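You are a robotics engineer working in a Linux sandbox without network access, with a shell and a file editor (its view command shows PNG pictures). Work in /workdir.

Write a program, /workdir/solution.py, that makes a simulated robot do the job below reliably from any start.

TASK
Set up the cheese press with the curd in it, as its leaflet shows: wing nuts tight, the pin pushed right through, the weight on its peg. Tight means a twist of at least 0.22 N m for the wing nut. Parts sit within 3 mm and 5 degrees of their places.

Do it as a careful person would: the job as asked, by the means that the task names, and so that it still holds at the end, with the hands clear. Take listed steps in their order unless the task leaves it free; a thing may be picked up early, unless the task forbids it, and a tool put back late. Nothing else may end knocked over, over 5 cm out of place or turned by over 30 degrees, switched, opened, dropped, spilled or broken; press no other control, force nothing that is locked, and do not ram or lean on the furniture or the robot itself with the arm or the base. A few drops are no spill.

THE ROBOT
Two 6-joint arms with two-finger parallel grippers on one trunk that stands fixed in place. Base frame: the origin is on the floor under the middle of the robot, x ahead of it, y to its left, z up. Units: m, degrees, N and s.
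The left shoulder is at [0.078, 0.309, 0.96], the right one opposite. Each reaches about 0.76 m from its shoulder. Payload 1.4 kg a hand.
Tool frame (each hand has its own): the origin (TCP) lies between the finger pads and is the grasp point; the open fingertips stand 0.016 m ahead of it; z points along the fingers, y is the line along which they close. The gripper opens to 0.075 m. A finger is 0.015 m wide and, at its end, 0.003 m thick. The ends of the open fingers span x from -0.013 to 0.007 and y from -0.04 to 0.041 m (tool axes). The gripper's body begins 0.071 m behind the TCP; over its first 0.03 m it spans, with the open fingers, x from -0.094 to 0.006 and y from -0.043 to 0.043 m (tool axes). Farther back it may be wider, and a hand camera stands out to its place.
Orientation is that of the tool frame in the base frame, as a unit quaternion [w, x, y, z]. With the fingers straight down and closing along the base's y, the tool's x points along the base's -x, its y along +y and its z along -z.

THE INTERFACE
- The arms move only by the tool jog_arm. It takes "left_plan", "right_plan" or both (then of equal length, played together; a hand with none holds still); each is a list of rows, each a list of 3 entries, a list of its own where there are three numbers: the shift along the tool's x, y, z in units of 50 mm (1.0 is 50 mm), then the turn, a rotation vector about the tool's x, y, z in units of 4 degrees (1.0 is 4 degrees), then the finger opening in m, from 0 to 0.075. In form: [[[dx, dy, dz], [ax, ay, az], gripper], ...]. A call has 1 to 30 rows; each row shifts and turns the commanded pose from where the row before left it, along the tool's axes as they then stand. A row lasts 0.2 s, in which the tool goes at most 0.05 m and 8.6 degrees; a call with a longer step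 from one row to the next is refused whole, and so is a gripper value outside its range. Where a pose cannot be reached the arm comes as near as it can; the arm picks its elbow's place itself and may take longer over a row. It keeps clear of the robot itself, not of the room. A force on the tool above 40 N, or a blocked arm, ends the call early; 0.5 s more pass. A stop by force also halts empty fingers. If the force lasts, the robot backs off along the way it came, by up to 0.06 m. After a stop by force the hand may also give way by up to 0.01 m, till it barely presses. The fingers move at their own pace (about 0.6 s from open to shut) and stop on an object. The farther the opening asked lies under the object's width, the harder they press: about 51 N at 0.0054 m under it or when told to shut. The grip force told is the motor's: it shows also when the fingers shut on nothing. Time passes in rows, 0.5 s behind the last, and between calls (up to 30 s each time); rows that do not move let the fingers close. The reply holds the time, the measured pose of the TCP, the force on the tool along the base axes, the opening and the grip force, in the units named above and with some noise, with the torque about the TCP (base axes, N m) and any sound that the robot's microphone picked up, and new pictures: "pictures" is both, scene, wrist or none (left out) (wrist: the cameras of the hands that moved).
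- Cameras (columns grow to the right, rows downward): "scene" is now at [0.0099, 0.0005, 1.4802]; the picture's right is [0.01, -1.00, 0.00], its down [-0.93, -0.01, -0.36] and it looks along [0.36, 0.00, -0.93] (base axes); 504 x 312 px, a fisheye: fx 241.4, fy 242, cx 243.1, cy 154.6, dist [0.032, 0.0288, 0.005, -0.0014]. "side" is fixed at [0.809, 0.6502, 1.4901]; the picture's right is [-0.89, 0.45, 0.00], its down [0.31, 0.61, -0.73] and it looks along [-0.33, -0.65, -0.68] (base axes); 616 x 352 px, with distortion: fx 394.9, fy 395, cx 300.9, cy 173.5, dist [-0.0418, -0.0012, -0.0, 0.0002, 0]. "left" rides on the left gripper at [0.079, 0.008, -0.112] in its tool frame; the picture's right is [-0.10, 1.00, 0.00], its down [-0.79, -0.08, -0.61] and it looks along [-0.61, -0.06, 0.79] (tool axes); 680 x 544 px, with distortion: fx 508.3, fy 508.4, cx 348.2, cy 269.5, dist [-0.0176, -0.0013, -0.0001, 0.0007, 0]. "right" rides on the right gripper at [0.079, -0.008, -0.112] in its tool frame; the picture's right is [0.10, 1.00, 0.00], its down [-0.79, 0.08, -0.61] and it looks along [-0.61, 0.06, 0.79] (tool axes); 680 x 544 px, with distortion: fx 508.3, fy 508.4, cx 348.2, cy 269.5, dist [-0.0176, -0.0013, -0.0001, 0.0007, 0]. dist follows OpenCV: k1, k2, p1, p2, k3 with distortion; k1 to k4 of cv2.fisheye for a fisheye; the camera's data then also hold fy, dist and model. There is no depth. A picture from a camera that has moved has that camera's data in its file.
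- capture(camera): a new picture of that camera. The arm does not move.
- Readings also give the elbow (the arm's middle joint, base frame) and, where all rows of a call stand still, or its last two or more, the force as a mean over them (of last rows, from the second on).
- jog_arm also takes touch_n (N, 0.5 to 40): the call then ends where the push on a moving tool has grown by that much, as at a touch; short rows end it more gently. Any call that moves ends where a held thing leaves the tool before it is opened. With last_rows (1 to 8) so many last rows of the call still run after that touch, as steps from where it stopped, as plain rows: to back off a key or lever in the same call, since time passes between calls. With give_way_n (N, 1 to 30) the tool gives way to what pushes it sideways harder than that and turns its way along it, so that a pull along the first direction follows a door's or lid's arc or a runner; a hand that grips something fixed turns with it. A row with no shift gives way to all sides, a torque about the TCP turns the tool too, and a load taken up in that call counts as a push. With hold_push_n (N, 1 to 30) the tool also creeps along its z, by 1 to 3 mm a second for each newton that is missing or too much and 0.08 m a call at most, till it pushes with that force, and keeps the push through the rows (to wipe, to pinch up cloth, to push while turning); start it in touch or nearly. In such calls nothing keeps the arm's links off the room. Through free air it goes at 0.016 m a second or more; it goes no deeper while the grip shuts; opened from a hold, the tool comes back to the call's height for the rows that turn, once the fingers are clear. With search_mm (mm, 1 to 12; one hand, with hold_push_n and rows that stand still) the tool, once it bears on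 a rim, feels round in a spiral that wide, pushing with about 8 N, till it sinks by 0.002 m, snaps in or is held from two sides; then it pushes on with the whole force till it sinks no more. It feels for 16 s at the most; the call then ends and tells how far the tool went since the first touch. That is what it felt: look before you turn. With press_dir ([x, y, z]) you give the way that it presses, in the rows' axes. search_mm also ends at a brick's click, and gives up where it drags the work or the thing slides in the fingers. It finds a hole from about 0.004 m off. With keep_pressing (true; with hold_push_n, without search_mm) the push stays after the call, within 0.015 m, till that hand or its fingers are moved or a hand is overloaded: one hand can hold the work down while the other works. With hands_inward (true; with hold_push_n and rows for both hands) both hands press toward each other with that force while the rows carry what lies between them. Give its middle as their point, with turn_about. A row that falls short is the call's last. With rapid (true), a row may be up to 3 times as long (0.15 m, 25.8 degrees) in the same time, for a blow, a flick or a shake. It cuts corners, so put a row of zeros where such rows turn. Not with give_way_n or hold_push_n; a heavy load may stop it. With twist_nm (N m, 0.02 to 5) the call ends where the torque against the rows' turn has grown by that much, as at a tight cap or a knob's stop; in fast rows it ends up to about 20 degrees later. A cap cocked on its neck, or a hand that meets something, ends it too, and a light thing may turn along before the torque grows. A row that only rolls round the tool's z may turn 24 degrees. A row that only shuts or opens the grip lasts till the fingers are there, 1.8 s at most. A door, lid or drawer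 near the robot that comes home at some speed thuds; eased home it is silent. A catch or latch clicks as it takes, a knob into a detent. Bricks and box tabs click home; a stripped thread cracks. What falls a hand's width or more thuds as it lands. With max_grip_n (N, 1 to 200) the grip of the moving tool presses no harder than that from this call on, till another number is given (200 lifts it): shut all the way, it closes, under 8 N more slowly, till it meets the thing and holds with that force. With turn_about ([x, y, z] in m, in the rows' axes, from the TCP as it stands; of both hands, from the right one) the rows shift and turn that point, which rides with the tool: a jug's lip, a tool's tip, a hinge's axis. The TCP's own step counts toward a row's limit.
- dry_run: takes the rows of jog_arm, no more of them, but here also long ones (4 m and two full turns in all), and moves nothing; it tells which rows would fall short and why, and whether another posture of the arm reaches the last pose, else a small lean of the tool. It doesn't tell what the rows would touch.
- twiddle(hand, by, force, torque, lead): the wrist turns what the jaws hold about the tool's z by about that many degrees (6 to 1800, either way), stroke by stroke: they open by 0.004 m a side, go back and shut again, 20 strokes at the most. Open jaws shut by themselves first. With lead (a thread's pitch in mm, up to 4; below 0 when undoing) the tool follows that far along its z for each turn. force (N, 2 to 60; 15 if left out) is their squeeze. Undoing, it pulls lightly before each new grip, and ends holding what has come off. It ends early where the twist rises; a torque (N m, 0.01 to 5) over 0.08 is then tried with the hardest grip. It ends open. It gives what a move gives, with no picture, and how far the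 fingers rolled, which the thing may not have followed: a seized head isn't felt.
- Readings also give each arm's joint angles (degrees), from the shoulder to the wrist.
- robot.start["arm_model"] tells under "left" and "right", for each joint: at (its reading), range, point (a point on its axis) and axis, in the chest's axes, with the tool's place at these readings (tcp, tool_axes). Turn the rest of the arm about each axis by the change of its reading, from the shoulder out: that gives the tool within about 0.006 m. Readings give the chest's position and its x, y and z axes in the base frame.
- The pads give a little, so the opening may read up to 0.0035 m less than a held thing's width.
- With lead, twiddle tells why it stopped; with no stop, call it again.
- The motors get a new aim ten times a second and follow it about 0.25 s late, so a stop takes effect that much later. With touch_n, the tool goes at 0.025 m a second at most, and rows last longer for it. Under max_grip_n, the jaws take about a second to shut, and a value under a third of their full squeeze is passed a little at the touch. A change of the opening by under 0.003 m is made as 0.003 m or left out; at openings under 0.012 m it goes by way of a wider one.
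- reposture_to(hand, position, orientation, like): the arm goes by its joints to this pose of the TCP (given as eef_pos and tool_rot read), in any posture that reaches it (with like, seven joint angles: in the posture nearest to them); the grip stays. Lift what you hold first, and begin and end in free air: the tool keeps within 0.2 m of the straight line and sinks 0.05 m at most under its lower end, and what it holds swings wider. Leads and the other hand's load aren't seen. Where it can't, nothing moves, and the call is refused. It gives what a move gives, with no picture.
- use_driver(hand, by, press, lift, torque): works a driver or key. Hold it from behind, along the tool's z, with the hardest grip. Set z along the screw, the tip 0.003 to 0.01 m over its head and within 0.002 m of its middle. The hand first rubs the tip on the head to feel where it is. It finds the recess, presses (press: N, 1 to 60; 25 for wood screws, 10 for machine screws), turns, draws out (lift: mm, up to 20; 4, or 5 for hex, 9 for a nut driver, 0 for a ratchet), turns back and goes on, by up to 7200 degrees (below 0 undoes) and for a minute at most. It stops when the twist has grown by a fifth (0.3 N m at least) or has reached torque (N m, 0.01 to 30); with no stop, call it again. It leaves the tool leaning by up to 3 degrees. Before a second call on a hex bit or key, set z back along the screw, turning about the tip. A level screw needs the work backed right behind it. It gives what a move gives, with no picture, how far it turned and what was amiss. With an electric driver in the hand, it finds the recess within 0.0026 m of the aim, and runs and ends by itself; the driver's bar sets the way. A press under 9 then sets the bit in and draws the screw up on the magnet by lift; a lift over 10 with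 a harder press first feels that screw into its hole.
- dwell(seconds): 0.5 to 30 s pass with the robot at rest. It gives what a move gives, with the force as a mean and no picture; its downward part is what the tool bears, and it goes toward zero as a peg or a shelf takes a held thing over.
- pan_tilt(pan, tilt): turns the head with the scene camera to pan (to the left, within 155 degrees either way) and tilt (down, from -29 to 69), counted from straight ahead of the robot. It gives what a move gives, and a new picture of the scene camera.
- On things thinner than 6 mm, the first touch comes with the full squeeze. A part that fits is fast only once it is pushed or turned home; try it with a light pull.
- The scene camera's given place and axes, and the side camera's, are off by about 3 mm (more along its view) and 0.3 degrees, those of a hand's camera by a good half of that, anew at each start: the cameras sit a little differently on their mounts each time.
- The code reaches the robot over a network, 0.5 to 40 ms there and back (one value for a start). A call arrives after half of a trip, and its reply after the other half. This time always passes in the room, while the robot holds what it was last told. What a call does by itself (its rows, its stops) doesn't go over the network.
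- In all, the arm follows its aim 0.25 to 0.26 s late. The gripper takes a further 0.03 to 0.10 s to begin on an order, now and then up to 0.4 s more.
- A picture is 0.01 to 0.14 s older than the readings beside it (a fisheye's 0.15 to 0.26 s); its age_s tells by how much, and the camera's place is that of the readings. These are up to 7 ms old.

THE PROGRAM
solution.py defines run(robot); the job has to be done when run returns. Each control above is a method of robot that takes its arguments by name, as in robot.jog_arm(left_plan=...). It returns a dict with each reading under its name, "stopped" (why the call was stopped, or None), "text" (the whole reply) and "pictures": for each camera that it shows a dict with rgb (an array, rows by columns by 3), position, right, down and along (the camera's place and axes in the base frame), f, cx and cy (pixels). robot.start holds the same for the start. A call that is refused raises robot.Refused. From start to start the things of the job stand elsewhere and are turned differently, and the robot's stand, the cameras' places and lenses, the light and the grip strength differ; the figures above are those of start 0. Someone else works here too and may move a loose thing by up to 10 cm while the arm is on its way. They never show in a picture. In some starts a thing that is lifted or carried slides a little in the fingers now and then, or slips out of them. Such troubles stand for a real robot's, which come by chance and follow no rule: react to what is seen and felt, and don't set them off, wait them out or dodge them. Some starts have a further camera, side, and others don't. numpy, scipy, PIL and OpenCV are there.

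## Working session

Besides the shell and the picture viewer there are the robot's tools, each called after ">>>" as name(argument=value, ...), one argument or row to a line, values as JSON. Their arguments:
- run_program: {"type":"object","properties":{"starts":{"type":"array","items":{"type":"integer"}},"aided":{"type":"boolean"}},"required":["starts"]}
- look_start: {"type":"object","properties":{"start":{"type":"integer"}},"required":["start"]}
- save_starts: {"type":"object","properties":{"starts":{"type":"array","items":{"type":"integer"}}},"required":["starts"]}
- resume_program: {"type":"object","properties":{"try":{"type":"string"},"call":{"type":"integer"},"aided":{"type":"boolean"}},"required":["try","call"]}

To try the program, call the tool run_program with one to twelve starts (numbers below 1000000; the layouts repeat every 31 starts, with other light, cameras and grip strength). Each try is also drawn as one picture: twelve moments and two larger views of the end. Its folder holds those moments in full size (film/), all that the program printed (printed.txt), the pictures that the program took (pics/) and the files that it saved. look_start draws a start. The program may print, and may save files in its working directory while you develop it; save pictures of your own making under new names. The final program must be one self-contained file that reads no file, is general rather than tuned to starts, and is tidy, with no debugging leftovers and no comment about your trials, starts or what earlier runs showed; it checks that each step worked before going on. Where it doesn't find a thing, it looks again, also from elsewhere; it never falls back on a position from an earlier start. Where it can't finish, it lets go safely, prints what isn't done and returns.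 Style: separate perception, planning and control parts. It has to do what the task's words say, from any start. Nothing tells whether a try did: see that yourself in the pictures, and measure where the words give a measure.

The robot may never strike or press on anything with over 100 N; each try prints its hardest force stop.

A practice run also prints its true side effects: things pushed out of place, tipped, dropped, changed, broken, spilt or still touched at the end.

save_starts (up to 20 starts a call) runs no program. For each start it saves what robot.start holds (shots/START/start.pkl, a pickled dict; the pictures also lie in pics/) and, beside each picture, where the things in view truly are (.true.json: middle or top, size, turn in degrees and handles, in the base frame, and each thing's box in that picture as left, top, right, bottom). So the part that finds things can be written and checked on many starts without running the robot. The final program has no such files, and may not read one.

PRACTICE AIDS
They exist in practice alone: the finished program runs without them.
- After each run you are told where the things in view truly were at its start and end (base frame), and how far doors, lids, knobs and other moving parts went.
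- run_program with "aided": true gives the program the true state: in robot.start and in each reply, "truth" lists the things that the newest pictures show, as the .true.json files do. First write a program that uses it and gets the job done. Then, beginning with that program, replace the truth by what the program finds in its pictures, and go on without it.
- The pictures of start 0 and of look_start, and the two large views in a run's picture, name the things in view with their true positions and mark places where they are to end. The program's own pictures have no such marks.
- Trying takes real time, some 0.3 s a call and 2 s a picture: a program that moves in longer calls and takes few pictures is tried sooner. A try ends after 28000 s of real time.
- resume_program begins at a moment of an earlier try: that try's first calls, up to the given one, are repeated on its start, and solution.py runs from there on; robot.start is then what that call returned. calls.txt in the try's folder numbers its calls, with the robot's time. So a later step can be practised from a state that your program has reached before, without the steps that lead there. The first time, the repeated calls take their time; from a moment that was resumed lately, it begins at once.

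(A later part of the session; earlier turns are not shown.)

```bash
cd /workdir; cat dev/harness.py dev/x_run.py dev/x_pin.py dev/x_ctl4.py dev/dry.py dev/fake.py dev/hv.py dev/ed.py ck
```

```text
# ---------------- dev harness ----------------
import pickle, sys, types, os, time, glob, io
np.set_printoptions(suppress=True, precision=1, linewidth=200)
_G = globals()
class _P(pickle.Pickler):
    def persistent_id(self, o):
        if isinstance(o, type) and _G.get(o.__name__) is o and o.__module__ == __name__: return ('g', o.__name__)
        if o is pose_of: return ('g', 'pose_of')
        if isinstance(o, Shape) and o in SHAPES.values(): return ('s', next(k for k, v in SHAPES.items() if v is o))
        if isinstance(o, Pinch): return ('p', *next((k, v.index(o)) for k, v in PINCHES.items() if o in v))
        if o is _S.get('robot'): return ('r',)
        if isinstance(o, Sheet): return ('n',)
class _U(pickle.Unpickler):
    def persistent_load(self, p):
        return _G[p[1]] if p[0] == 'g' else SHAPES[p[1]] if p[0] == 's' else PINCHES[p[1]][p[2]] if p[0] == 'p' else _S.get('robot') if p[0] == 'r' else None
_S = {'n': 0, 'robot': object()}
def _vget(v):
    return dict(lens=v.lens, camera=v.camera, postures=v.postures, png=cv2.imencode('.png', v.rgb, [cv2.IMWRITE_PNG_COMPRESSION, 1])[1])
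def _vset(v, d):
    l = d['lens']; rgb = cv2.imdecode(d['png'], 1)
    View.__init__(v, dict(rgb=rgb, f=1, cx=0, cy=0), d['camera'], {}); v.lens, v.postures = l, d['postures']
View.__getstate__, View.__setstate__ = _vget, _vset
Table.__getstate__ = lambda t: {k: v for k, v in t.__dict__.items() if k not in ('sheet', 'blue')}
def dump(o, path):
    with open(path, 'wb') as f: _P(f).dump(o)
def undump(path):
    with open(path, 'rb') as f: return _U(f).load()
def now(): return _S['job'].rig.reading['t']
def say(*a): print(f'{now():.0f}', *a, flush=True)
def checkpoint(label, **extra):
    job = _S['job']; job.rig.note(job.rig.robot.dwell(seconds=0.5)); job.rig.reading = {k: v for k, v in job.rig.reading.items() if k != 'pictures'}
    dump((job, label, extra), f'ck_{now():.1f}_{label}.pkl'); say('== CK', label, 'call', job.rig.calls, 'cpu %.0f' % time.process_time())
class Tap:
    def __init__(s, robot): s._r = robot; s.start = robot.start; s.Refused = robot.Refused
    def __getattr__(s, name):
        def call(**k):
            r = getattr(s._r, name)(**k); rig = _S['job'].rig; rig.calls = getattr(rig, 'calls', 0) + 1
            notes = [l for l in r.get('text', '').split('\n') if (l.split(':')[0] not in r or isinstance(r[l.split(':')[0]], str)) and l.strip()]
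            if notes and name != 'capture': say('  NOTE', name, ' | '.join(notes)[:400])
            return r
        return call
def begin(robot):
    robot = _S['robot'] = Tap(robot); t = robot.start['t']
    if t < 0.01:
        _S['job'] = Job(robot); return _S['job'], None, {}
    start = os.getcwd().split('_start')[-1].split('_')[0]
    found = sorted((abs(float(os.path.basename(p).split('_')[1]) - t) > 0.2, -os.path.getmtime(p), p) for p in glob.glob(f'/workdir/runs/*_start{start}*/ck_*.pkl'))
    for bad, _, path in found:
        job, label, extra = undump(path)
        off = max(norm(np.array(job.rig.reading[h + '_eef_pos']) - robot.start[h + '_eef_pos']) for h in HANDS)
        if off < 0.002 or bad: break
    print('resume', path, t, 'off %.1f mm' % (off / MM)); assert not bad
    fresh = seats()
    for a, b in zip(fresh, job.seats): a.thing = b.thing
    for a in job.rig.arms.values():
        if not hasattr(a, 'friction'): a.friction, a.play = Friction(), np.zeros(6)
    for x in job.scene.things: x.shape = x.shape if x.parent in HANDS and x.kind == 'curd' else SHAPES[x.kind]
    job.seats = fresh; _S['job'] = job
    job.rig.calls = min((abs(float(c[1]) - t), int(c[0])) for c in map(str.split, open(os.path.dirname(path) + '/calls.txt')) if c[3] == 'dwell')[1]
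    return job, label, extra
_follow = Scene.follow
def _logged(self, views, free, seen=None, reaches=(8, 4, 3)):
    if 'job' not in _S: return _follow(self, views, free, seen, reaches)
    before = [t.middle(views[-1].postures) for t in free]
    _follow(self, views, free, seen, reaches)
    if free and _S.get('log', True) and not (seen and len(free) > 1 and reaches != (3, 3)):
        _S['n'] += 1; t = free[-1]; dump((self, views, free, seen, reaches), f'v{_S["n"]:03d}.pkl')
        _S['last'] = f'v{_S["n"]} {t.kind} fit ' + '/'.join('%.2f' % self.fit(t, [v]) for v in views)
        if not seen or len(free) == 1: say(' ', _S['last'], 'moved', (t.middle(views[-1].postures) - before[-1]) / MM)
Scene.follow = _logged
_catch = Scene.catch
def _caught(self, thing, views, seen=None):
    if 'job' not in _S: return _catch(self, thing, views, seen)
    before = thing.middle(views[-1].postures); log, _S['log'] = _S.get('log', True), False
    r = _catch(self, thing, views, seen); _S['log'] = log
    _S['n'] += 1; dump((self, views, [thing], seen, ()), f'v{_S["n"]:03d}.pkl')
    say(f'  v{_S["n"]} catch {thing.kind} {r:.2f} moved', (thing.middle(views[-1].postures) - before) / MM); return r
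Scene.catch = _caught
def trace(cls, name, show):
    f = getattr(cls, name)
    def g(self, *a, **k):
        r = f(self, *a, **k); s = show(self, r, *a, **k)
        if s: say(s)
        return r
    setattr(cls, name, g)
def _tools(h): return ' '.join(f'{k[0]}{(a.joints() / DEG).round().astype(int)}' for k, a in h.arms.items())
trace(Hands, 'measure', lambda s, r, d, *a, **k: f'  {_S["last"]} host {s.scene.fit(d.host, [])*0:.0f} lift {r[0]/MM:.1f}/{d.seat.depth/MM:.0f} aside {r[1]/MM:.1f} tilt {r[2]/DEG:.1f} inhand {d.thing.error.value[:3]/MM}{d.thing.error.value[3:]/DEG}'.replace(' host 0', ''))
trace(Rig, 'grip', lambda s, r, a, o, f=None: f'  grip {a.hand} gap {a.gap/MM:.1f} force {s.reading[a.hand + "_gripper_force"]}' if o == 0 else '')
trace(Mover, 'plan', lambda s, r, g: f'plan {s.kind} {r[0].hand} pinch {PINCHES[s.kind].index(r[0].pinch)} cost {r[0].cost:.1f} tilt {angle_between((s.thing.pose() @ r[0].take)[:3, 2], -Z)/DEG:.0f}' + (' -> stage' if r[1] else ''))
trace(Hands, 'inspect', lambda s, r, t, rad: f'inspect {t.kind} {r} at {t.middle()/MM} yaw {np.arctan2(t.pose()[1,0], t.pose()[0,0])/DEG:.1f} tilt {angle_between(t.pose()[:3,2], Z)/DEG:.1f}')
trace(Drag, 'grasp', lambda s, r, p, rod, way, after: r.hand and f'drag {r.hand} rod {rod/MM:.0f} way {way/MM} cost {r.cost:.1f} z {r.pinch.point[2]/MM:.0f} from {s.base.pose()[:2,3]/MM} {np.arctan2(s.base.pose()[1,0], s.base.pose()[0,0])/DEG:.1f} to {after[:2,3]/MM} {np.arctan2(after[1,0], after[0,0])/DEG:.1f}')
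trace(Hands, 'reach_for', lambda s, r, arm, t, take: f'  reach {r} miss {(inverse(t.pose() @ take.take) @ arm.tool())[:3, 3] / MM}')
trace(Rig, 'stroke', lambda s, r, arm, st, tool, short=0: f'    stroke {short/MM:.0f} miss {(carry(arm.tool(), st.focus) - carry(st.before(tool, short), st.focus))/MM}')
trace(Hands, 'screw', lambda s, r, nut, take, a: f'screw {r} angle {a/DEG:.0f} gap {nut.local()[2,3]/MM - BRIDGE_TOP:.2f}')
trace(Rig, 'twist', lambda s, r, arm: f'    twist {r} lag {(arm.aim - arm.posture.read)[5]/DEG:.1f}')
trace(Rig, 'scrub', lambda s, r, *a: '    scrub')
trace(Scene, 'review', lambda s, r, v: 'review ' + ', '.join(f'{t.kind} {(t.middle()/MM).round().astype(int)} {s.fit(t, v):.2f}' for t in s.loose() if t.kind != 'board'))
trace(Hands, 'watch', lambda s, r, *a, **k: '' if r else '  NO VIEWPOINT')
UNTIL = 7
def run(robot):
    job, label, extra = begin(robot)
    try:
        if label is None:
            job.survey(); checkpoint('survey')
            say([k for k in COUNTS if len(job.scene.all(k)) < COUNTS[k]], 'missing')
        if label in (None, 'survey'):
            job.bring_base(); checkpoint('base')
        for i, seat in enumerate(job.seats[:UNTIL]):
            if not seat.thing:
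                job.install(seat); checkpoint(f'{i}{seat.kind}')
    except Trouble as e:
        say('TROUBLE', e, job.rig.reading.get('text', '')[:150])
def run(robot):
    job, label, extra = begin(robot); H = job.hands; rig = job.rig; sc = job.scene
    d, arm = extra['d'], H.arms[extra['hand']]; helper = H.arms[other_than(arm.hand)]; pin = d.thing
    lever, base, bridge = (sc.all(k)[0] for k in ('lever', 'base', 'bridge'))
    def state():
        L = inverse(bridge.pose()) @ lever.pose(rig.postures())
        say('   peg', carry(L, np.array([97, 0, 11]) * MM) / MM - [165, 0, 50.4], rotation_vector(L) / DEG, 'base', base.pose()[:2, 3] / MM, rotation_vector(base.pose())[2:] / DEG,
            'head', carry(inverse(bridge.pose()) @ d.thing.pose(rig.postures()), np.array([0, 0, 10]) * MM) / MM - [-35, -25.5, 50.4])
    try:
        if label == 'pinhover':
            H.enter(arm, d)
            pin.assume(pin.local(), spread_of(0.3, 0.2), arm.hand, pin.pivot)
            rig.grip(arm, 0, 6); lift = H.measure(d)[0]; state()
            rig.sway(arm, d.tool(lift), d.tool(0.029)); lift = H.measure(d)[0]; state()
            rest = shift(X * lever.local()[0, 3] - X * 0.068) @ turn(Y * 2.75 * DEG, np.array([9, 0, 39]) * MM) @ job.seats[10].pose
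            lever.assume(rest, spread_of([2, 0.5, 0.1], [0.3, 0.03, 1]), bridge, np.array([-103, 0, 11]) * MM)
            pinch = PINCHES['lever'][6]
            sp = H.space(helper, close=sc.press(), later=arm.chain.solve(np.array([d.tool(0)])))
            c = pick_costs(sp, lever.pose()[None], pinch.takes, pinch.opening)[:, 0]; i = np.argmin(c); say('take', i, c[i])
            take = Take(c[i], helper.hand, pinch, pinch.takes[i], pinch.holds[i])
            H.reach_for(helper, lever, take); state()
            tool = helper.tool(); rig.grip(helper, 0, 25); take.attach(lever, tool, helper.gap); lever.error.spread = spread_of(0.6, 0.2)
            sc.follow([rig.look(helper.hand)], [lever]); state()
            checkpoint('grip', d=d, hand=arm.hand)
        def level(x): return bridge.pose() @ job.seats[10].pose @ shift(X * x - Z * MM) @ turn(-Y * 1.2 * DEG, lever.pivot) @ inverse(lever.local())
        tip = carry(pin.local(), d.seat.foci[0]); lift = d.errors(rig.postures())[0]
        for x in np.array([0, 0.8, -0.8, 0, 1.6, -1.6]) * MM:
            rig.sway(helper, helper.tool(), level(x)); state()
            while True:
                last = lift
                rig.scrub(arm, d.tool(lift), tip, -d.way()); lift = H.measure(d)[0]; state()
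                if lift > last - 0.002: break
                rig.sway(arm, d.tool(lift), d.tool(max(lift - 0.008, -0.003)), 0.004); lift = H.measure(d)[0]; state()
            rig.sway(arm, d.tool(lift), d.tool(lift))
            if lift < 0.002: break
        checkpoint('pin2', d=d, hand=arm.hand)
    except Trouble as e:
        say('TROUBLE', e, job.rig.reading.get('text', '')[:150])
def run(robot):
    job, label, extra = begin(robot); H = job.hands; rig = job.rig; d, arm = extra['d'], H.arms[extra['hand']]; log = []; rng = np.random.default_rng(0)
    rig.advance(arm, d.way() * 0.04 + Z * 0.03)
    L = np.array([0.42, 1.2, 1.1, 0.8, 0.75, 0.8]) * DEG
    def beats(sizes, W): return [(-1) ** k * a * L * W for k, a in enumerate(sizes)]
    A, B = np.array([1, 1, -1, 1, 1, 1]), np.array([1, 1, 1, -1, -1, 1])
    S = dict(a=beats(np.linspace(3, .8, 14), A), b=beats(np.linspace(3, .8, 14), B), c=beats(np.linspace(3, 1, 8), A), d=beats(np.linspace(2.2, .8, 14), A), e=beats(np.linspace(4, 1, 14), A), f=beats(np.linspace(3, 1, 26), A))
    for arm in (arm, H.arms['left']):
        c0 = arm.posture.read.copy()
        def trial(name):
            c = c0 + rng.uniform(-.5, .5, 6) * DEG
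            rig.send(arm, sum([arm.rows_to(c + b) for b in S[name] + [0]], []))
            return np.r_[(arm.reckoned.tool(arm.posture.read) - arm.reckoned.tool(c))[:3, 3] / MM, rotation_vector(arm.reckoned.tool(arm.posture.read) @ inverse(arm.reckoned.tool(c))) / DEG * 10]
        for name in S:
            t = now(); E = np.array([trial(name) for _ in range(7)]); print(arm.hand, name, '%.1f s' % ((now() - t) / 7), E.mean(0), E.std(0, ddof=1))
        if not hasattr(robot, 'n'):
            T = arm.reckoned.tool(c0); x, y, z, w = Rotation.from_matrix(T[:3, :3]).as_quat(); t = now()
            rig.note(rig.robot.reposture_to(hand=arm.hand, position=T[:3, 3].tolist(), orientation=[w, x, y, z], like=np.insert(c0 / DEG, 2, 0).tolist()))
            print('reposture %.1f s' % (now() - t), (read_tool(rig.reading, arm.hand) - T)[:3, 3] / MM)
            arm.command, arm.command_pose = c0.copy(), T
            print(np.mean([trial('a') for _ in range(3)], 0))
"""dry run without perception: dry.py [-v] START|ckpath ...  (runs /workdir/solution.py's run on the kinematic fake)"""
import sys, os, runpy, pickle, traceback; sys.path[:0] = ['/workdir/dev', '/workdir/tmp']
import numpy as np, fake
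def dry(arg, verbose):
    G = {'__name__': 'sol'}; exec(compile(open('/workdir/solution.py').read(), 'solution.py', 'exec'), G); S = G['_S']
    s = int(arg.split('_start')[1].split('/')[0]) if '/' in arg else int(arg)
    robot = fake.Fake(s % 31); DEG = G['DEG']
    class V:
        def __init__(v, cam, post): v.camera, v.postures = cam, post
        def pose(v): return v.camera.pose(v.postures)
    G['Rig'].look = lambda r, h: V(r.arms[h].limb.camera, r.postures())
    G['Scene'].follow = lambda *a, **k: None; G['Scene'].review = lambda *a: None; G['Scene'].catch = G['Scene'].fit = lambda *a: 1; G['Scene'].locate = lambda *a: True; S['last'] = ''
    G['Rig'].scrub = lambda *a: None
    G['checkpoint'] = lambda label, **k: G['say']('== CK', label) if verbose else None
    if not verbose:
        G['say'] = lambda *a: print(*[str(x)[:110] for x in a]) if any(w in str(a) for w in ('TROUBLE', 'NO VIEW', 'stage', 'not done', 'again')) else None
    reach = G['Hands'].reach_for
    def reach_for(h, arm, t, take): robot.width = take.pinch.width - 0.001; return reach(h, arm, t, take)
    G['Hands'].reach_for = reach_for
    def begin(_):
        S['robot'] = robot
        if '/' in arg:
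            job, label, extra = G['undump'](arg); fresh = G['seats']()
            for a, b in zip(fresh, job.seats): a.thing = b.thing
            job.seats = fresh
            for h, a in job.rig.arms.items():
                if not hasattr(a, 'friction'): a.friction, a.play = G['Friction'](), np.zeros(6)
                robot.T[h], robot.q[h] = a.command_pose.copy(), a.posture.read.copy()
            robot.r.update(job.rig.reading)
        else:
            import sv
            _, sc, _ = sv.found(s); job, label, extra = G['Job'](robot), 'survey', {}
            job.scene.table.__dict__.update(near=sc.table.near, left=sc.table.left, right=sc.table.right, leaflets=sc.table.leaflets)
            S['job'] = job; job.scene.unseen_height = 0.16; job.hands.park(); job.scene.unseen_height = 0
            job.scene.things = [G['Thing'](t.kind, t.pose(), G['FREE']) for t in sc.things]
        S['job'] = job
        return job, label, extra
    G['begin'] = begin; t0 = os.times()[0]
    try: G['run'](robot)
    except Exception: print(traceback.format_exc()[-900:])
    print(f'--- {s}: t {robot.r["t"]:.0f} cpu {os.times()[0]-t0:.0f} done {sum(bool(x.thing) for x in S["job"].seats)}', flush=True)
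if __name__ == '__main__':
    os.chdir('/workdir/tmp')
    for a in sys.argv[1:]:
        if a != '-v': dry(a, '-v' in sys.argv)
"""kinematic stand-in for the robot: catches bugs before a real run"""
import pickle,sys,numpy as np
sys.path.insert(0,'/workdir/dev'); import lib as L
from scipy.spatial.transform import Rotation
class Fake:
    class Refused(Exception): pass
    width=0.01
    def __init__(s,n):
        s.n=n
        s.start=pickle.load(open(f'/workdir/shots/{n}/start.pkl','rb')); s.r={k:v for k,v in s.start.items() if k!='pictures'}; s.r['text']=''; s.r['stopped']=None
        s.c={h:L.Chain(s.start,h) for h in L.HANDS}; s.T={h:L.read_tool(s.start,h) for h in L.HANDS}; s.q={h:s.c[h].solve(s.T[h]) for h in L.HANDS}
    def jog_arm(s,left_plan=None,right_plan=None,**k):
        for h,rows in(('left',left_plan),('right',right_plan)):
            if not rows: continue
            assert len(rows)<=30
            for d,w,g in rows:
                assert np.linalg.norm(d)<=1.0 and np.linalg.norm(w)*4<=(8.6 if np.hypot(w[0],w[1])>1e-9 else 24) and 0<=g<=0.075
                s.T[h]=s.T[h]@L.pose_of(L.rotation(np.array(w)*4*L.DEG),np.array(d)*0.05); c=s.c[h].solve(s.T[h]); assert np.isfinite(c).all()
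                p=np.array([0.45,1.4,1.2,1.1,0.8,0.95])*L.DEG; s.q[h]=np.clip(s.q[h],c-p,c+p); s.r['t']+=0.2
            T=s.c[h].tool(s.q[h]); x,y,z,w=Rotation.from_matrix(T[:3,:3]).as_quat()
            s.r.update({h+'_eef_pos':T[:3,3],h+'_tool_rot':[w,x,y,z],h+'_joint angles':np.insert(s.q[h]/L.DEG,2,0),h+'_finger_gap':max(g,s.width if g==0 else 0),h+'_mean force':[0,0,0]})
        s.r['t']+=0.5; s.r['stopped']='twist' if 'twist_nm' in k and np.random.rand()<0.3 else None
        for h in L.HANDS: s.r[h+'_wrist_torque']=[0,0,0.6]
        if s.r['stopped']: h='left' if left_plan else 'right'; s.T[h]=s.c[h].tool(s.q[h])
        s.r.setdefault("x",0); return dict(s.r)
    def capture(s,camera): return dict(pictures=s.start['pictures'])
    def pan_tilt(s,**k): s.r.setdefault("x",0); return dict(s.r)
    dwell=twiddle=pan_tilt
"""viewer of logged fits:  hv.py RUN n[:half_mm] ...   (n = v-number; 'w' for half -> whole picture)"""
import sys; sys.path.insert(0,'/workdir/dev')
from hlib import *
import hlib, viz
def rundir(r): return sorted(glob.glob(f'/workdir/runs/{r}*'))[-1]
def get(r,n): return undump(f'{rundir(r)}/v{int(n):03d}.pkl')
if __name__=='__main__':
    ims=[]; size=int(os.environ.get('S',400))
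    for a in sys.argv[2:]:
        n,_,half=a.partition(':'); sc,views,free,seen,_r=get(sys.argv[1],n); t=free[-1]
        for v in views:
            c=t.middle(v.postures)
            if os.environ.get('AT'): c=carry(t.pose(v.postures),np.array(eval(os.environ['AT']))*MM)
            ims.append(viz.overlay(v,seen or sc.things,sc.things,None if half=='w' else c,float(half)*MM if half not in('','w') else t.shape.reach*1.4+0.01,size,label=f'{n} {v.camera.parent}',dots=not os.environ.get('RAW'),hand=bool(os.environ.get('HAND'))))
    viz.sheet(ims,min(len(ims),int(os.environ.get('N',4))))
def sub(path, old, new, count=1):
    path = '/workdir/' + (path if '/' in path else 'src/' + path)
    import glob
    path, = glob.glob(path + '*') if not path.endswith('.py') else [path]
    s = open(path).read()
    assert old in s, (path, old)
    open(path, 'w').write(s.replace(old, new, count))
def cut(path, first, last, new):
    """replace from the start of `first` up to (not including) `last`"""
    import glob
    path = '/workdir/' + (path if '/' in path else 'src/' + path)
    path, = glob.glob(path + '*') if not path.endswith('.py') else [path]
    s = open(path).read(); i = s.index(first); j = s.index(last, i) if last else len(s)
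    open(path, 'w').write(s[:i] + new + s[j:])
#!/usr/bin/env python3
import sys, glob, os
for d in sorted(glob.glob(f'/workdir/runs/{sys.argv[1]}*')):
    calls = [l.split() for l in open(d + '/calls.txt')]
    out = []
    for p in sorted(glob.glob(d + '/ck_*.pkl'), key=lambda p: float(os.path.basename(p).split('_')[1])):
        _, t, label = os.path.basename(p)[:-4].split('_')
        out.append(f"{label}:{min((abs(float(c[1]) - float(t)), int(c[0])) for c in calls if c[3] == 'dwell')[1]}")
    print(os.path.basename(d), *out)
```

```bash
cd /workdir; cat src/20_frames.py; sed -n 150,254p src/22_view.py; grep -n "^def \|^class \|^    def " src/00_head.py src/24_search.py | cut -c1-150; sed -n 1,30p src/00_head.py
```

```text
# ======================================================================================
# Perception
# ======================================================================================

def spread_of(shift_mm, turn_deg):
    return np.r_[np.broadcast_to(shift_mm, 3) * MM, np.broadcast_to(turn_deg, 3) * DEG]


class Error:
    """Small unknown corrections, and how large they are expected to be."""

    def __init__(self, spread):
        self.spread, self.value = np.array(spread, float), np.zeros(len(spread))


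class Frame:
    """A pose in a parent's axes, known up to an error about a pivot.

    The parent is None (the room), another Frame, a Posture, or the name of the hand that holds it.
    """

    def __init__(self, guess, spread, parent=None, pivot=(0, 0, 0)):
        self.assume(guess, spread, parent, pivot)

    def assume(self, guess, spread, parent=None, pivot=(0, 0, 0)):
        self.guess, self.error, self.parent, self.pivot = guess, Error(spread), parent, np.array(pivot, float)

    def recentre(self):
        """Takes the present pose as the guess for further fits."""
        self.assume(self.local(), self.error.spread, self.parent, self.pivot)

    def local(self):
        return self.stepped(self.error.value)

    def stepped(self, steps):
        return shift(steps[..., :3]) @ turn(steps[..., 3:], carry(self.guess, self.pivot)) @ self.guess

    def carrier(self, postures):
        return postures[self.parent] if self.parent in HANDS else self.parent

    def pose(self, postures=None):
        parent = self.carrier(postures)
        return parent.pose(postures) @ self.local() if parent else self.local()

    def levers(self, postures):
        """For each error on the way to the room, the twist that it gives this frame."""
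        parent = self.carrier(postures)
        axes = parent.pose(postures)[:3, :3] if parent else np.eye(3)
        pivot = carry(self.pose(postures), self.pivot)
        own = np.block([[axes, np.cross(pivot, axes.T).T], [np.zeros((3, 3)), axes]])
        return [(self.error, own)] + (parent.levers(postures) if parent else [])


class Thing(Frame):
    def __init__(self, kind, guess, spread, parent=None):
        self.kind, self.shape = kind, SHAPES[kind]
        super().__init__(guess, spread, parent, self.shape.middle)

    def assume(self, guess, spread, parent=None, pivot=None):
        self.shape = self.shape if parent in HANDS else SHAPES[self.kind]
        super().assume(guess, spread, parent, self.shape.middle if pivot is None else pivot)

    def middle(self, postures=None):
        return carry(self.pose(postures), self.shape.middle)


class Limb:
    """How an arm's true joint angles, its stand and its camera's mount differ from what is read.

    The readings are about right for the fingertips at a usual working place, so a joint's offset
    turns the hand there without shifting it.
    """

    PLAY = np.array([0.15, 0.05, 0, 0.03, 0.1, 0.1]) * DEG
    SAG = np.array([0, 0.13, 0, 0.16, 0.16, 0]) * DEG
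    SLACK = np.array([0, 0, 0, 0.12, 0.2, 0]) * DEG

    def __init__(self, start, hand):
        self.hand, self.side = hand, 1 if hand == "left" else -1
        self.reckoned, self.chain = Chain(start, hand), Chain(start, hand, self.stand)
        usual = np.array([0.4, 0.3 * self.side, 0.9])
        screws = self.reckoned.screws(self.reckoned.solve(pose_of(tool_axes(0, 0), usual)))
        self.drift = screws[:3] + np.cross(screws[3:].T, usual).T
        self.offsets = Error(np.array([0.6, 0.8, 1.5, 3, 2, 2]) * DEG)
        lean = turn(np.array([0.16 * self.side, -0.63, 0]) * DEG, self.reckoned.foot)
        self.footing = Frame(lean, spread_of(3, [0.4, 0.4, 0.01]), pivot=usual)
        mount = inverse(read_tool(start, hand)) @ read_camera(start["pictures"][hand])
        self.camera = Frame(mount, spread_of(1.7, 0.17), hand)

    def errors(self):
        return [self.offsets, self.footing.error, self.camera.error]

    def stand(self):
        return shift(-self.drift @ self.offsets.value) @ self.footing.local()

    def bend(self, joints, heading):
        """True minus read angles: fixed offsets, gear play behind the last motion, and sag."""
        centre = carry(self.chain.tool(joints), [-0.04, 0, -0.14])
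        load = self.chain.screws(joints).T @ np.r_[-12 * Z, np.cross(centre, -12 * Z)]
        return self.offsets.value - self.PLAY * heading + self.SAG * load + self.SLACK * np.tanh(load / 0.08)


class Posture:
    """An arm as it stood at one reading."""

    def __init__(self, limb, joints, heading, gap):
        self.limb, self.read, self.gap = limb, joints, gap
        self.strain = limb.bend(joints, heading) - limb.offsets.value
        self.error = Error(np.array([0.1, 0.06, 0.06, 0.17, 0.17, 0.17]) * DEG)
        self.known = None, None

    def joints(self):
        return self.read + self.strain + self.limb.offsets.value + self.error.value

    def pose(self, postures=None):
        state = np.r_[self.joints(), self.limb.footing.error.value]
        if not np.array_equal(state, self.known[0]):
            self.known = state, self.limb.chain.tool(self.joints())
        return self.known[1]

    def levers(self, postures):
        screws = self.limb.chain.screws(self.joints())
        unshifted = screws - np.vstack([self.limb.drift, np.zeros((3, 6))])
        return [(self.error, screws), (self.limb.offsets, unshifted)] + self.limb.footing.levers(postures)

    def bodies(self):
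        return hand_bodies(self.pose(), self.gap)


def read_tool(reading, hand):
    w, x, y, z = reading[hand + "_tool_rot"]
    return pose_of(Rotation.from_quat([x, y, z, w]).as_matrix(), reading[hand + "_eef_pos"])


def read_camera(picture):
    axes = np.array([picture["right"], picture["down"], picture["along"]]).T
    return pose_of(Rotation.from_matrix(axes).as_matrix(), picture["position"])


    def project(self, points):
        return self.lens.project(carry(inverse(self.pose()), points))

    def unhidden(self, points, things, held_by=None):
        """Which points neither a thing nor a hand covers."""
        eye = self.pose()[:3, 3]
        clear = in_sight(points, eye, [(t.shape, t.pose(self.postures)) for t in things], -0.4 * MM)
        for hand, posture in self.postures.items():
            clear &= in_sight(points, eye, posture.bodies(), (0.3 if hand == held_by else 2) * MM)
        return clear

    def edges_of(self, thing, things):
        """The thing's visible edge points with their pixels, normals in the picture, weights and ways out."""
        line = Outline(thing.shape, thing.pose(self.postures), self.pose()[:3, 3])
        pixels = self.project(line.points)
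        keep = self.lens.shows(pixels)
        keep[keep] = self.unhidden(line.corners[keep], {thing, *things}, thing.parent)
        along = self.project(line.points[keep] + line.tangents[keep] * thing.shape.step) - pixels[keep]
        weights = line.trust[keep] * np.minimum(1, norm(along) / 6)
        return line.points[keep], pixels[keep], unit(along[:, ::-1] * [1, -1]), weights, line.out[keep]

    def edges_near(self, pixels, normals, reach):
        """Offsets and clearness of the four best edges across each normal."""
        steps = np.arange(-reach - 1, reach + 2)
        lines = pixels[:, None] + steps[:, None] * normals[:, None]
        low, high = np.maximum(lines.min(axis=(0, 1)) - 3, 0).astype(int), (lines.max(axis=(0, 1)) + 4).astype(int)
        slopes = sample(self.slopes[low[1]:high[1], low[0]:high[0]].astype(np.float32), lines - low, cv2.INTER_CUBIC)
        doubled = np.c_[normals[:, 0] ** 2 - normals[:, 1] ** 2, 2 * normals[:, 0] * normals[:, 1]]
        across = np.sum(slopes[..., 1:] * doubled[:, None], axis=2)
        power = np.sqrt(np.maximum(slopes[..., 0] + across, 0) / 2)
        before, here, after = power[:, :-2], power[:, 1:-1], power[:, 2:]
        aligned = np.clip(2.5 * across / (np.abs(slopes[..., 0]) + 1e-9) - 1.2, 0, 1)[:, 1:-1]
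        clear = here ** 2 / (here ** 2 + self.FAINT ** 2) * aligned * ((here > before) & (here >= after))
        offsets = steps[1:-1] + np.clip((after - before) / (2 * (2 * here - before - after) + 1e-9), -0.5, 0.5)
        best = np.argsort(-clear, axis=1)[:, :4]
        return np.take_along_axis(offsets, best, 1), np.take_along_axis(clear, best, 1)


class Match:
    """The edges of one thing in one view, with the picture's edges near them."""

    def __init__(self, view, thing, things, reach):
        self.view, self.thing = view, thing
        self.points, pixels, normals, self.weights, out = view.edges_of(thing, things)
        if self.weights.sum() < 6:
            return
        self.offsets, self.clear = view.edges_near(pixels, normals, reach)
        moved = view.project(self.points + 0.1 * MM * np.eye(3)[:, None]) - pixels
        slope = np.sum(moved * normals, axis=2).T / (0.1 * MM)
        self.rows, self.swell = np.hstack([slope, np.cross(self.points, slope)]), np.sum(slope * out, axis=1)

    def pull(self, moved, width):
        """Where each edge point is drawn to, and how surely."""
        near = self.clear * np.exp(-0.5 * ((self.offsets - moved[:, None]) / width) ** 2)
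        total = near.sum(axis=1)
        return np.sum(near * self.offsets, axis=1) / (total + 1e-9), total / (total + 0.15)

    def weighted(self, weights):
        """The rows times their weights, less what a slightly thicker or thinner outline would explain."""
        share = weights * self.swell
        return self.rows.T * weights - np.outer(self.rows.T @ share, share) / (share @ self.swell + (0.25 * MM) ** -2)

    def supported(self):
        return self.weights @ np.max(self.clear * np.exp(-0.5 * (self.offsets / 1.3) ** 2), axis=1)


def support(matches):
    """The share of the edges that the pictures bear out."""
    return sum(match.supported() for match in matches) / (sum(match.weights.sum() for match in matches) + 8)


def matches_of(views, seen, things, reach):
    matches = [Match(view, thing, things, reach) for view in views for thing in seen]
    return [match for match in matches if match.weights.sum() >= 6]


def adjust(views, seen, free, things=(), reaches=(8, 4, 3)):
    """Changes the free errors till the edges of the seen things lie on those in the views."""
    ends = np.cumsum([len(error.value) for error in free])
    slots = {error: slice(end - len(error.value), end) for error, end in zip(free, ends)}
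    stiffness = np.concatenate([error.spread for error in free]) ** -2
    for reach in reaches:
        matches, rows = matches_of(views, seen, things, reach), []
        for match in matches:
            twist = np.zeros((6, ends[-1]))
            for sign, frame in ((1, match.thing), (-1, match.view.camera)):
                for error, lever in frame.levers(match.view.postures):
                    if error in slots:
                        twist[:, slots[error]] += sign * lever
            rows.append(twist)
        value, step = np.concatenate([error.value for error in free]), np.zeros(ends[-1])
        for width in np.geomspace(reach / 2, max(0.8, reach / 5), 6):
            normal, drive = np.diag(stiffness), -stiffness * value
            for match, twist in zip(matches, rows):
                target, sure = match.pull(match.rows @ (twist @ step), width)
                weights = match.weights * sure * min(1, 80 / match.weights.sum()) / max(1, width / 2) ** 2
                weighted = match.weighted(weights)
                normal += twist.T @ (weighted @ match.rows) @ twist
                drive += twist.T @ (weighted @ target)
            step = np.linalg.solve(normal, drive)
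        for error in free:
            error.value = error.value + step[slots[error]]
    return np.linalg.inv(normal)

src/00_head.py:21:class Trouble(Exception):
src/00_head.py:25:def other_than(hand):
src/00_head.py:33:def norm(v):
src/00_head.py:37:def unit(v):
src/00_head.py:41:def rotation(vector):
src/00_head.py:46:def rotation_vector(matrix):
src/00_head.py:50:def pose_of(matrix=np.eye(3), place=(0, 0, 0)):
src/00_head.py:57:def shift(vector):
src/00_head.py:61:def turn(vector, about=(0, 0, 0)):
src/00_head.py:66:def inverse(pose):
src/00_head.py:71:def spin(pose, vectors):
src/00_head.py:75:def carry(pose, points):
src/00_head.py:80:def angle_between(a, b):
src/00_head.py:84:def align(a, b):
src/00_head.py:89:def between(first, last, shares):
src/00_head.py:96:def spaced(low, high, step):
src/00_head.py:102:def thinned(points, step):
src/00_head.py:106:def grid(*axes):
src/00_head.py:110:class Hull:
src/00_head.py:113:    def __init__(self, corners, stuff=None, soft=0.3):
src/00_head.py:118:    def distance(self, points):
src/00_head.py:122:    def crossed(self, start, ray, grow):
src/00_head.py:129:    def edges(self, step):
src/00_head.py:140:    def stations(self, step):
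src/00_head.py:143:    def skin(self, step):
src/00_head.py:157:class Tube:
src/00_head.py:160:    def __init__(self, diameter, low, high, stuff=None, bore=0, at=(0, 0, 0), axis=Z, soft=0.3):
src/00_head.py:166:    def spokes(self, radius, step):
src/00_head.py:170:    def distance(self, points):
src/00_head.py:178:    def crossed(self, start, ray, grow):
src/00_head.py:189:    def circles(self, radius, facing, step):
src/00_head.py:194:    def edges(self, step):
src/00_head.py:197:    def stations(self, step):
src/00_head.py:202:    def skin(self, step):
src/00_head.py:211:class Ball:
src/00_head.py:216:    def __init__(self, diameter, at, stuff=None):
src/00_head.py:220:    def distance(self, points):
src/00_head.py:223:    def crossed(self, start, ray, grow):
src/00_head.py:227:    def edges(self, step):
src/00_head.py:230:    def stations(self, step):
src/00_head.py:233:    def skin(self, step):
src/00_head.py:237:def box(x, y, z, stuff=None, soft=0.3):
src/00_head.py:241:def both(half):
src/00_head.py:245:class Shape:
src/00_head.py:252:    def __init__(self, solids, holes=(), step=4, marks=(), shiny=False):
src/00_head.py:275:    def distance(self, points):
src/00_head.py:278:    def crossed(self, start, ray, grow):
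src/24_search.py:3:def climb(score, spread, rng, rounds=7, count=80):
src/24_search.py:14:def at_most(rows, count):
src/24_search.py:20:def likeness(stuff):
src/24_search.py:27:class Sheet:
src/24_search.py:30:    def __init__(self, view, wood, floor=None):
src/24_search.py:41:    def explain(self, thing):
src/24_search.py:49:    def colour_score(self, shape, poses, count=100):
src/24_search.py:62:    def scores(self, shape, poses, count=120):
src/24_search.py:89:class Search:
src/24_search.py:95:    def __init__(self, scene, sheets, cells):
src/24_search.py:103:    def slots(self, places):
src/24_search.py:106:    def evidence(self, stuff):
src/24_search.py:113:    def guesses(self, kind):
src/24_search.py:140:    def pattern(self, shape, rest):
src/24_search.py:152:    def gather(self, volume, seeds, probes):
src/24_search.py:158:    def best_sheets(self, shape, pose, count):
src/24_search.py:162:    def score(self, shape, poses, sheets):
src/24_search.py:170:    def polish(self, kind, pose, rounds):
src/24_search.py:183:    def likelihood(self, kind, pose):
src/24_search.py:191:    def laid_flat(self, kind, pose):
src/24_search.py:200:    def rough_fit(self, kind, pose):
src/24_search.py:204:    def fitted(self, kind, pose, spread):
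src/24_search.py:212:    def best_of(self, kind, poses):
src/24_search.py:221:    def find(self, kind):
src/24_search.py:235:def unlike(kind, first, second):
src/24_search.py:245:def calibrate(limb, sheets, boards, rng):
src/24_search.py:247:    def score(steps, _):
src/24_search.py:258:class Table:
src/24_search.py:263:    def __init__(self):
src/24_search.py:267:    def learn(self, sheet, rng):
src/24_search.py:282:    def index(self, points):
src/24_search.py:285:    def step(self, points, way):
src/24_search.py:291:    def leaflet(self, side):
"""Sets up the cheese press as its leaflet shows.

The file has five parts: geometry (shapes of the parts and of the robot), perception (where things
are), planning (how to take and place them), control (moving the arms) and the job itself.
Poses are 4x4 matrices; lengths are metres unless a table of sizes says millimetres.
"""
import itertools

import cv2
import numpy as np
from scipy.spatial import ConvexHull
from scipy.spatial.distance import cdist
from scipy.spatial.transform import Rotation

MM = 0.001
DEG = np.pi / 180
X, Y, Z = np.eye(3)
HANDS = ("left", "right")


class Trouble(Exception):
    """A step did not work out."""


def other_than(hand):
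    return HANDS[hand == "left"]


# ======================================================================================
# Geometry
```

```bash
cd /workdir; cat > dev/x_ctl5.py <<'EOF'
def run(robot):
    job, label, extra = begin(robot); H = job.hands; rig = job.rig; d, arm = extra['d'], H.arms[extra['hand']]; rng = np.random.default_rng(0)
    np.set_printoptions(precision=2)
    rig.advance(arm, d.way() * 0.04 + Z * 0.03)
    L = np.array([0.42, 1.2, 1.1, 0.8, 0.75, 0.8]) * DEG
    for arm in (arm, H.arms['left']):
        c0 = arm.posture.read.copy()
        signs = np.array(list(itertools.product([1], *[(1, -1)] * 5))); S = arm.reckoned.screws(c0)
        W = signs[np.argmin(norm((signs * L) @ S[3:].T))]; print(arm.hand, W, norm((W * L) @ S[3:].T) / DEG)
        def beats(c, sizes):
            rows = sum([arm.rows_to(c + (-1) ** k * a * L * W) for k, a in enumerate([*sizes, 0])], []); rig.send(arm, rows)
            return (arm.posture.read - c) / DEG, len(rows) - len(sizes) - 1
        print('before', *beats(c0, np.linspace(3.5, 1, 12)))
        T = arm.reckoned.tool(c0); x, y, z, w = Rotation.from_matrix(T[:3, :3]).as_quat(); t = now()
        rig.note(rig.robot.reposture_to(hand=arm.hand, position=T[:3, 3].tolist(), orientation=[w, x, y, z], like=np.insert(c0 / DEG, 2, 0).tolist()))
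        print('reposture %.1f s' % (now() - t), (read_tool(rig.reading, arm.hand) - T)[:3, 3] / MM, (arm.posture.read - c0) / DEG)
        arm.command, arm.command_pose = c0.copy(), T
        for _ in range(2): print('after', *beats(c0, np.linspace(3.5, 1, 12)))
        for a in (1.5, 2, 2.5, 3, 3.5):
            e1, n = beats(c0, [a] * 7); e2, n = beats(c0, [a] * 8); print(a, n, 'swing', (e1 - e2) * W, 'mid', (e1 + e2) / 2)
EOF
./build.sh dev/harness.py dev/x_ctl5.py
```

```text
(no output)
```

>>> resume_program(
  try="034_start2",
  call=1183,
)

```text
start 2: the program ran to its end; ended at 2212 s after 29 calls; force stops 0; side effects: press pin is still touched; picture: runs/040_start2/film.png
truly, at the start (base frame, m): cheese press base middle [0.475, 0.031, 0.817], turned 2.0 degrees; whey dish middle [0.524, 0.464, 0.758], turned 95.0 degrees; cheese mould middle [0.442, 0.224, 0.776], turned -3.0 degrees; cheese curd middle [0.389, 0.327, 0.77], turned -45.0 degrees; round follower middle [0.28, 0.191, 0.763], turned -31.0 degrees; press pillar middle [0.369, 0.4, 0.796], turned -106.0 degrees; press pillar middle [0.279, 0.333, 0.796], turned -66.0 degrees; press bridge middle [0.536, -0.339, 0.78], turned 92.0 degrees; press plunger middle [0.597, 0.189, 0.769], turned 9.0 degrees; press lever middle [0.605, -0.324, 0.769], turned 79.0 degrees; pivot pin middle [0.316, -0.29, 0.754], turned -75.0 degrees; iron weight middle [0.326, -0.423, 0.764], turned 152.0 degrees; wing nut middle [0.457, -0.232, 0.759], turned 20.0 degrees; wing nut middle [0.445, -0.376, 0.759], turned -7.0 degrees; curd board middle [0.431, 0.321, 0.753], turned -87.0 degrees; lever board middle [0.472, -0.322, 0.745], turned -88.0 degrees
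truly, at the end (base frame, m): cheese press base middle [0.372, 0.074, 0.817], turned 7.0 degrees; whey dish middle [0.337, 0.072, 0.777], turned 42.0 degrees; cheese mould middle [0.337, 0.073, 0.798], turned -45.0 degrees; round follower middle [0.338, 0.073, 0.828], turned -40.0 degrees; press pillar middle [0.424, 0.081, 0.814], turned -144.0 degrees; press pillar middle [0.249, 0.06, 0.814], turned -132.0 degrees; press bridge middle [0.336, 0.069, 0.89], turned 7.0 degrees; press plunger middle [0.337, 0.07, 0.87], turned 32.0 degrees; press lever middle [0.405, 0.076, 0.915], turned 6.0 degrees; pivot pin middle [0.307, -0.024, 0.937], turned 8.0 degrees; iron weight middle [0.326, -0.423, 0.764], turned 152.0 degrees; wing nut middle [0.25, 0.06, 0.885], turned 136.0 degrees; wing nut middle [0.424, 0.08, 0.885], turned -108.0 degrees; curd board middle [0.431, 0.321, 0.753], turned -87.0 degrees; lever board middle [0.472, -0.322, 0.745], turned -88.0 degrees
resume /workdir/runs/034_start2/ck_2132.9_pinhover.pkl 2132.9 off 0.2 mm
right [ 1 -1  1  1  1  1] 0.9512655313512363
before [ 0.88 -0.    1.81 -0.79 -0.12  0.11] 3
reposture 0.8 s [-3.33 -0.58 -5.2 ] [ 0.32  0.09  1.03 -0.49 -0.12  0.15]
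after [-0.19  0.71 -0.04 -0.03 -0.43 -0.24] 3
after [-0.15  0.71  0.02 -0.19 -0.3  -0.21] 3
1.5 0 swing [-0.04  0.   -0.    0.11 -0.01 -0.02] mid [-0.09  0.74 -0.05  0.05 -0.18  0.02]
2 0 swing [ 0.06 -0.07  0.32 -0.02  0.12  0.16] mid [ 0.01  0.38  0.21  0.06 -0.09  0.13]
2.5 0 swing [0.19 0.49 0.78 0.38 0.35 0.49] mid [ 0.18  0.4   0.11  0.16 -0.08  0.15]
3 7 swing [0.61 2.21 2.28 1.4  0.83 0.95] mid [ 0.01  0.4  -0.24  0.49 -0.21  0.14]
3.5 7 swing [0.77 2.9  2.34 1.47 0.89 1.12] mid [-0.25  0.3   0.03  0.21 -0.25 -0.16]
left [ 1  1 -1 -1  1  1] 0.6542326361730063
before [ 0.2  -0.69  1.1  -0.18  0.55  0.32] 1
reposture 0.7 s [-3.52  0.84 -2.78] [ 0.18 -0.68  1.13 -0.21  0.54  0.3 ]
after [ 0.05 -0.04  0.12 -0.27  0.28  0.19] 1
after [-0.1   0.05  0.19 -0.09  0.23 -0.1 ] 1
1.5 0 swing [ 0.15 -0.08 -0.08  0.15  0.11  0.02] mid [-0.03  0.1   0.16 -0.04  0.17 -0.24]
2 0 swing [0.22 0.11 0.39 0.04 0.06 0.17] mid [ 0.04  0.22  0.44 -0.21  0.23 -0.06]
2.5 0 swing [ 0.1   0.41  0.84  0.41 -0.05  0.23] mid [ 0.01  0.1   0.38 -0.16  0.23  0.04]
3 0 swing [ 0.16  1.16  2.12 -0.04  0.19  0.11] mid [ 0.07  0.31  0.17 -0.18  0.17 -0.06]
3.5 7 swing [0.48 2.78 1.73 1.11 0.53 0.85] mid [ 0.29  0.09  0.45 -0.3   0.35  0.34]
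```

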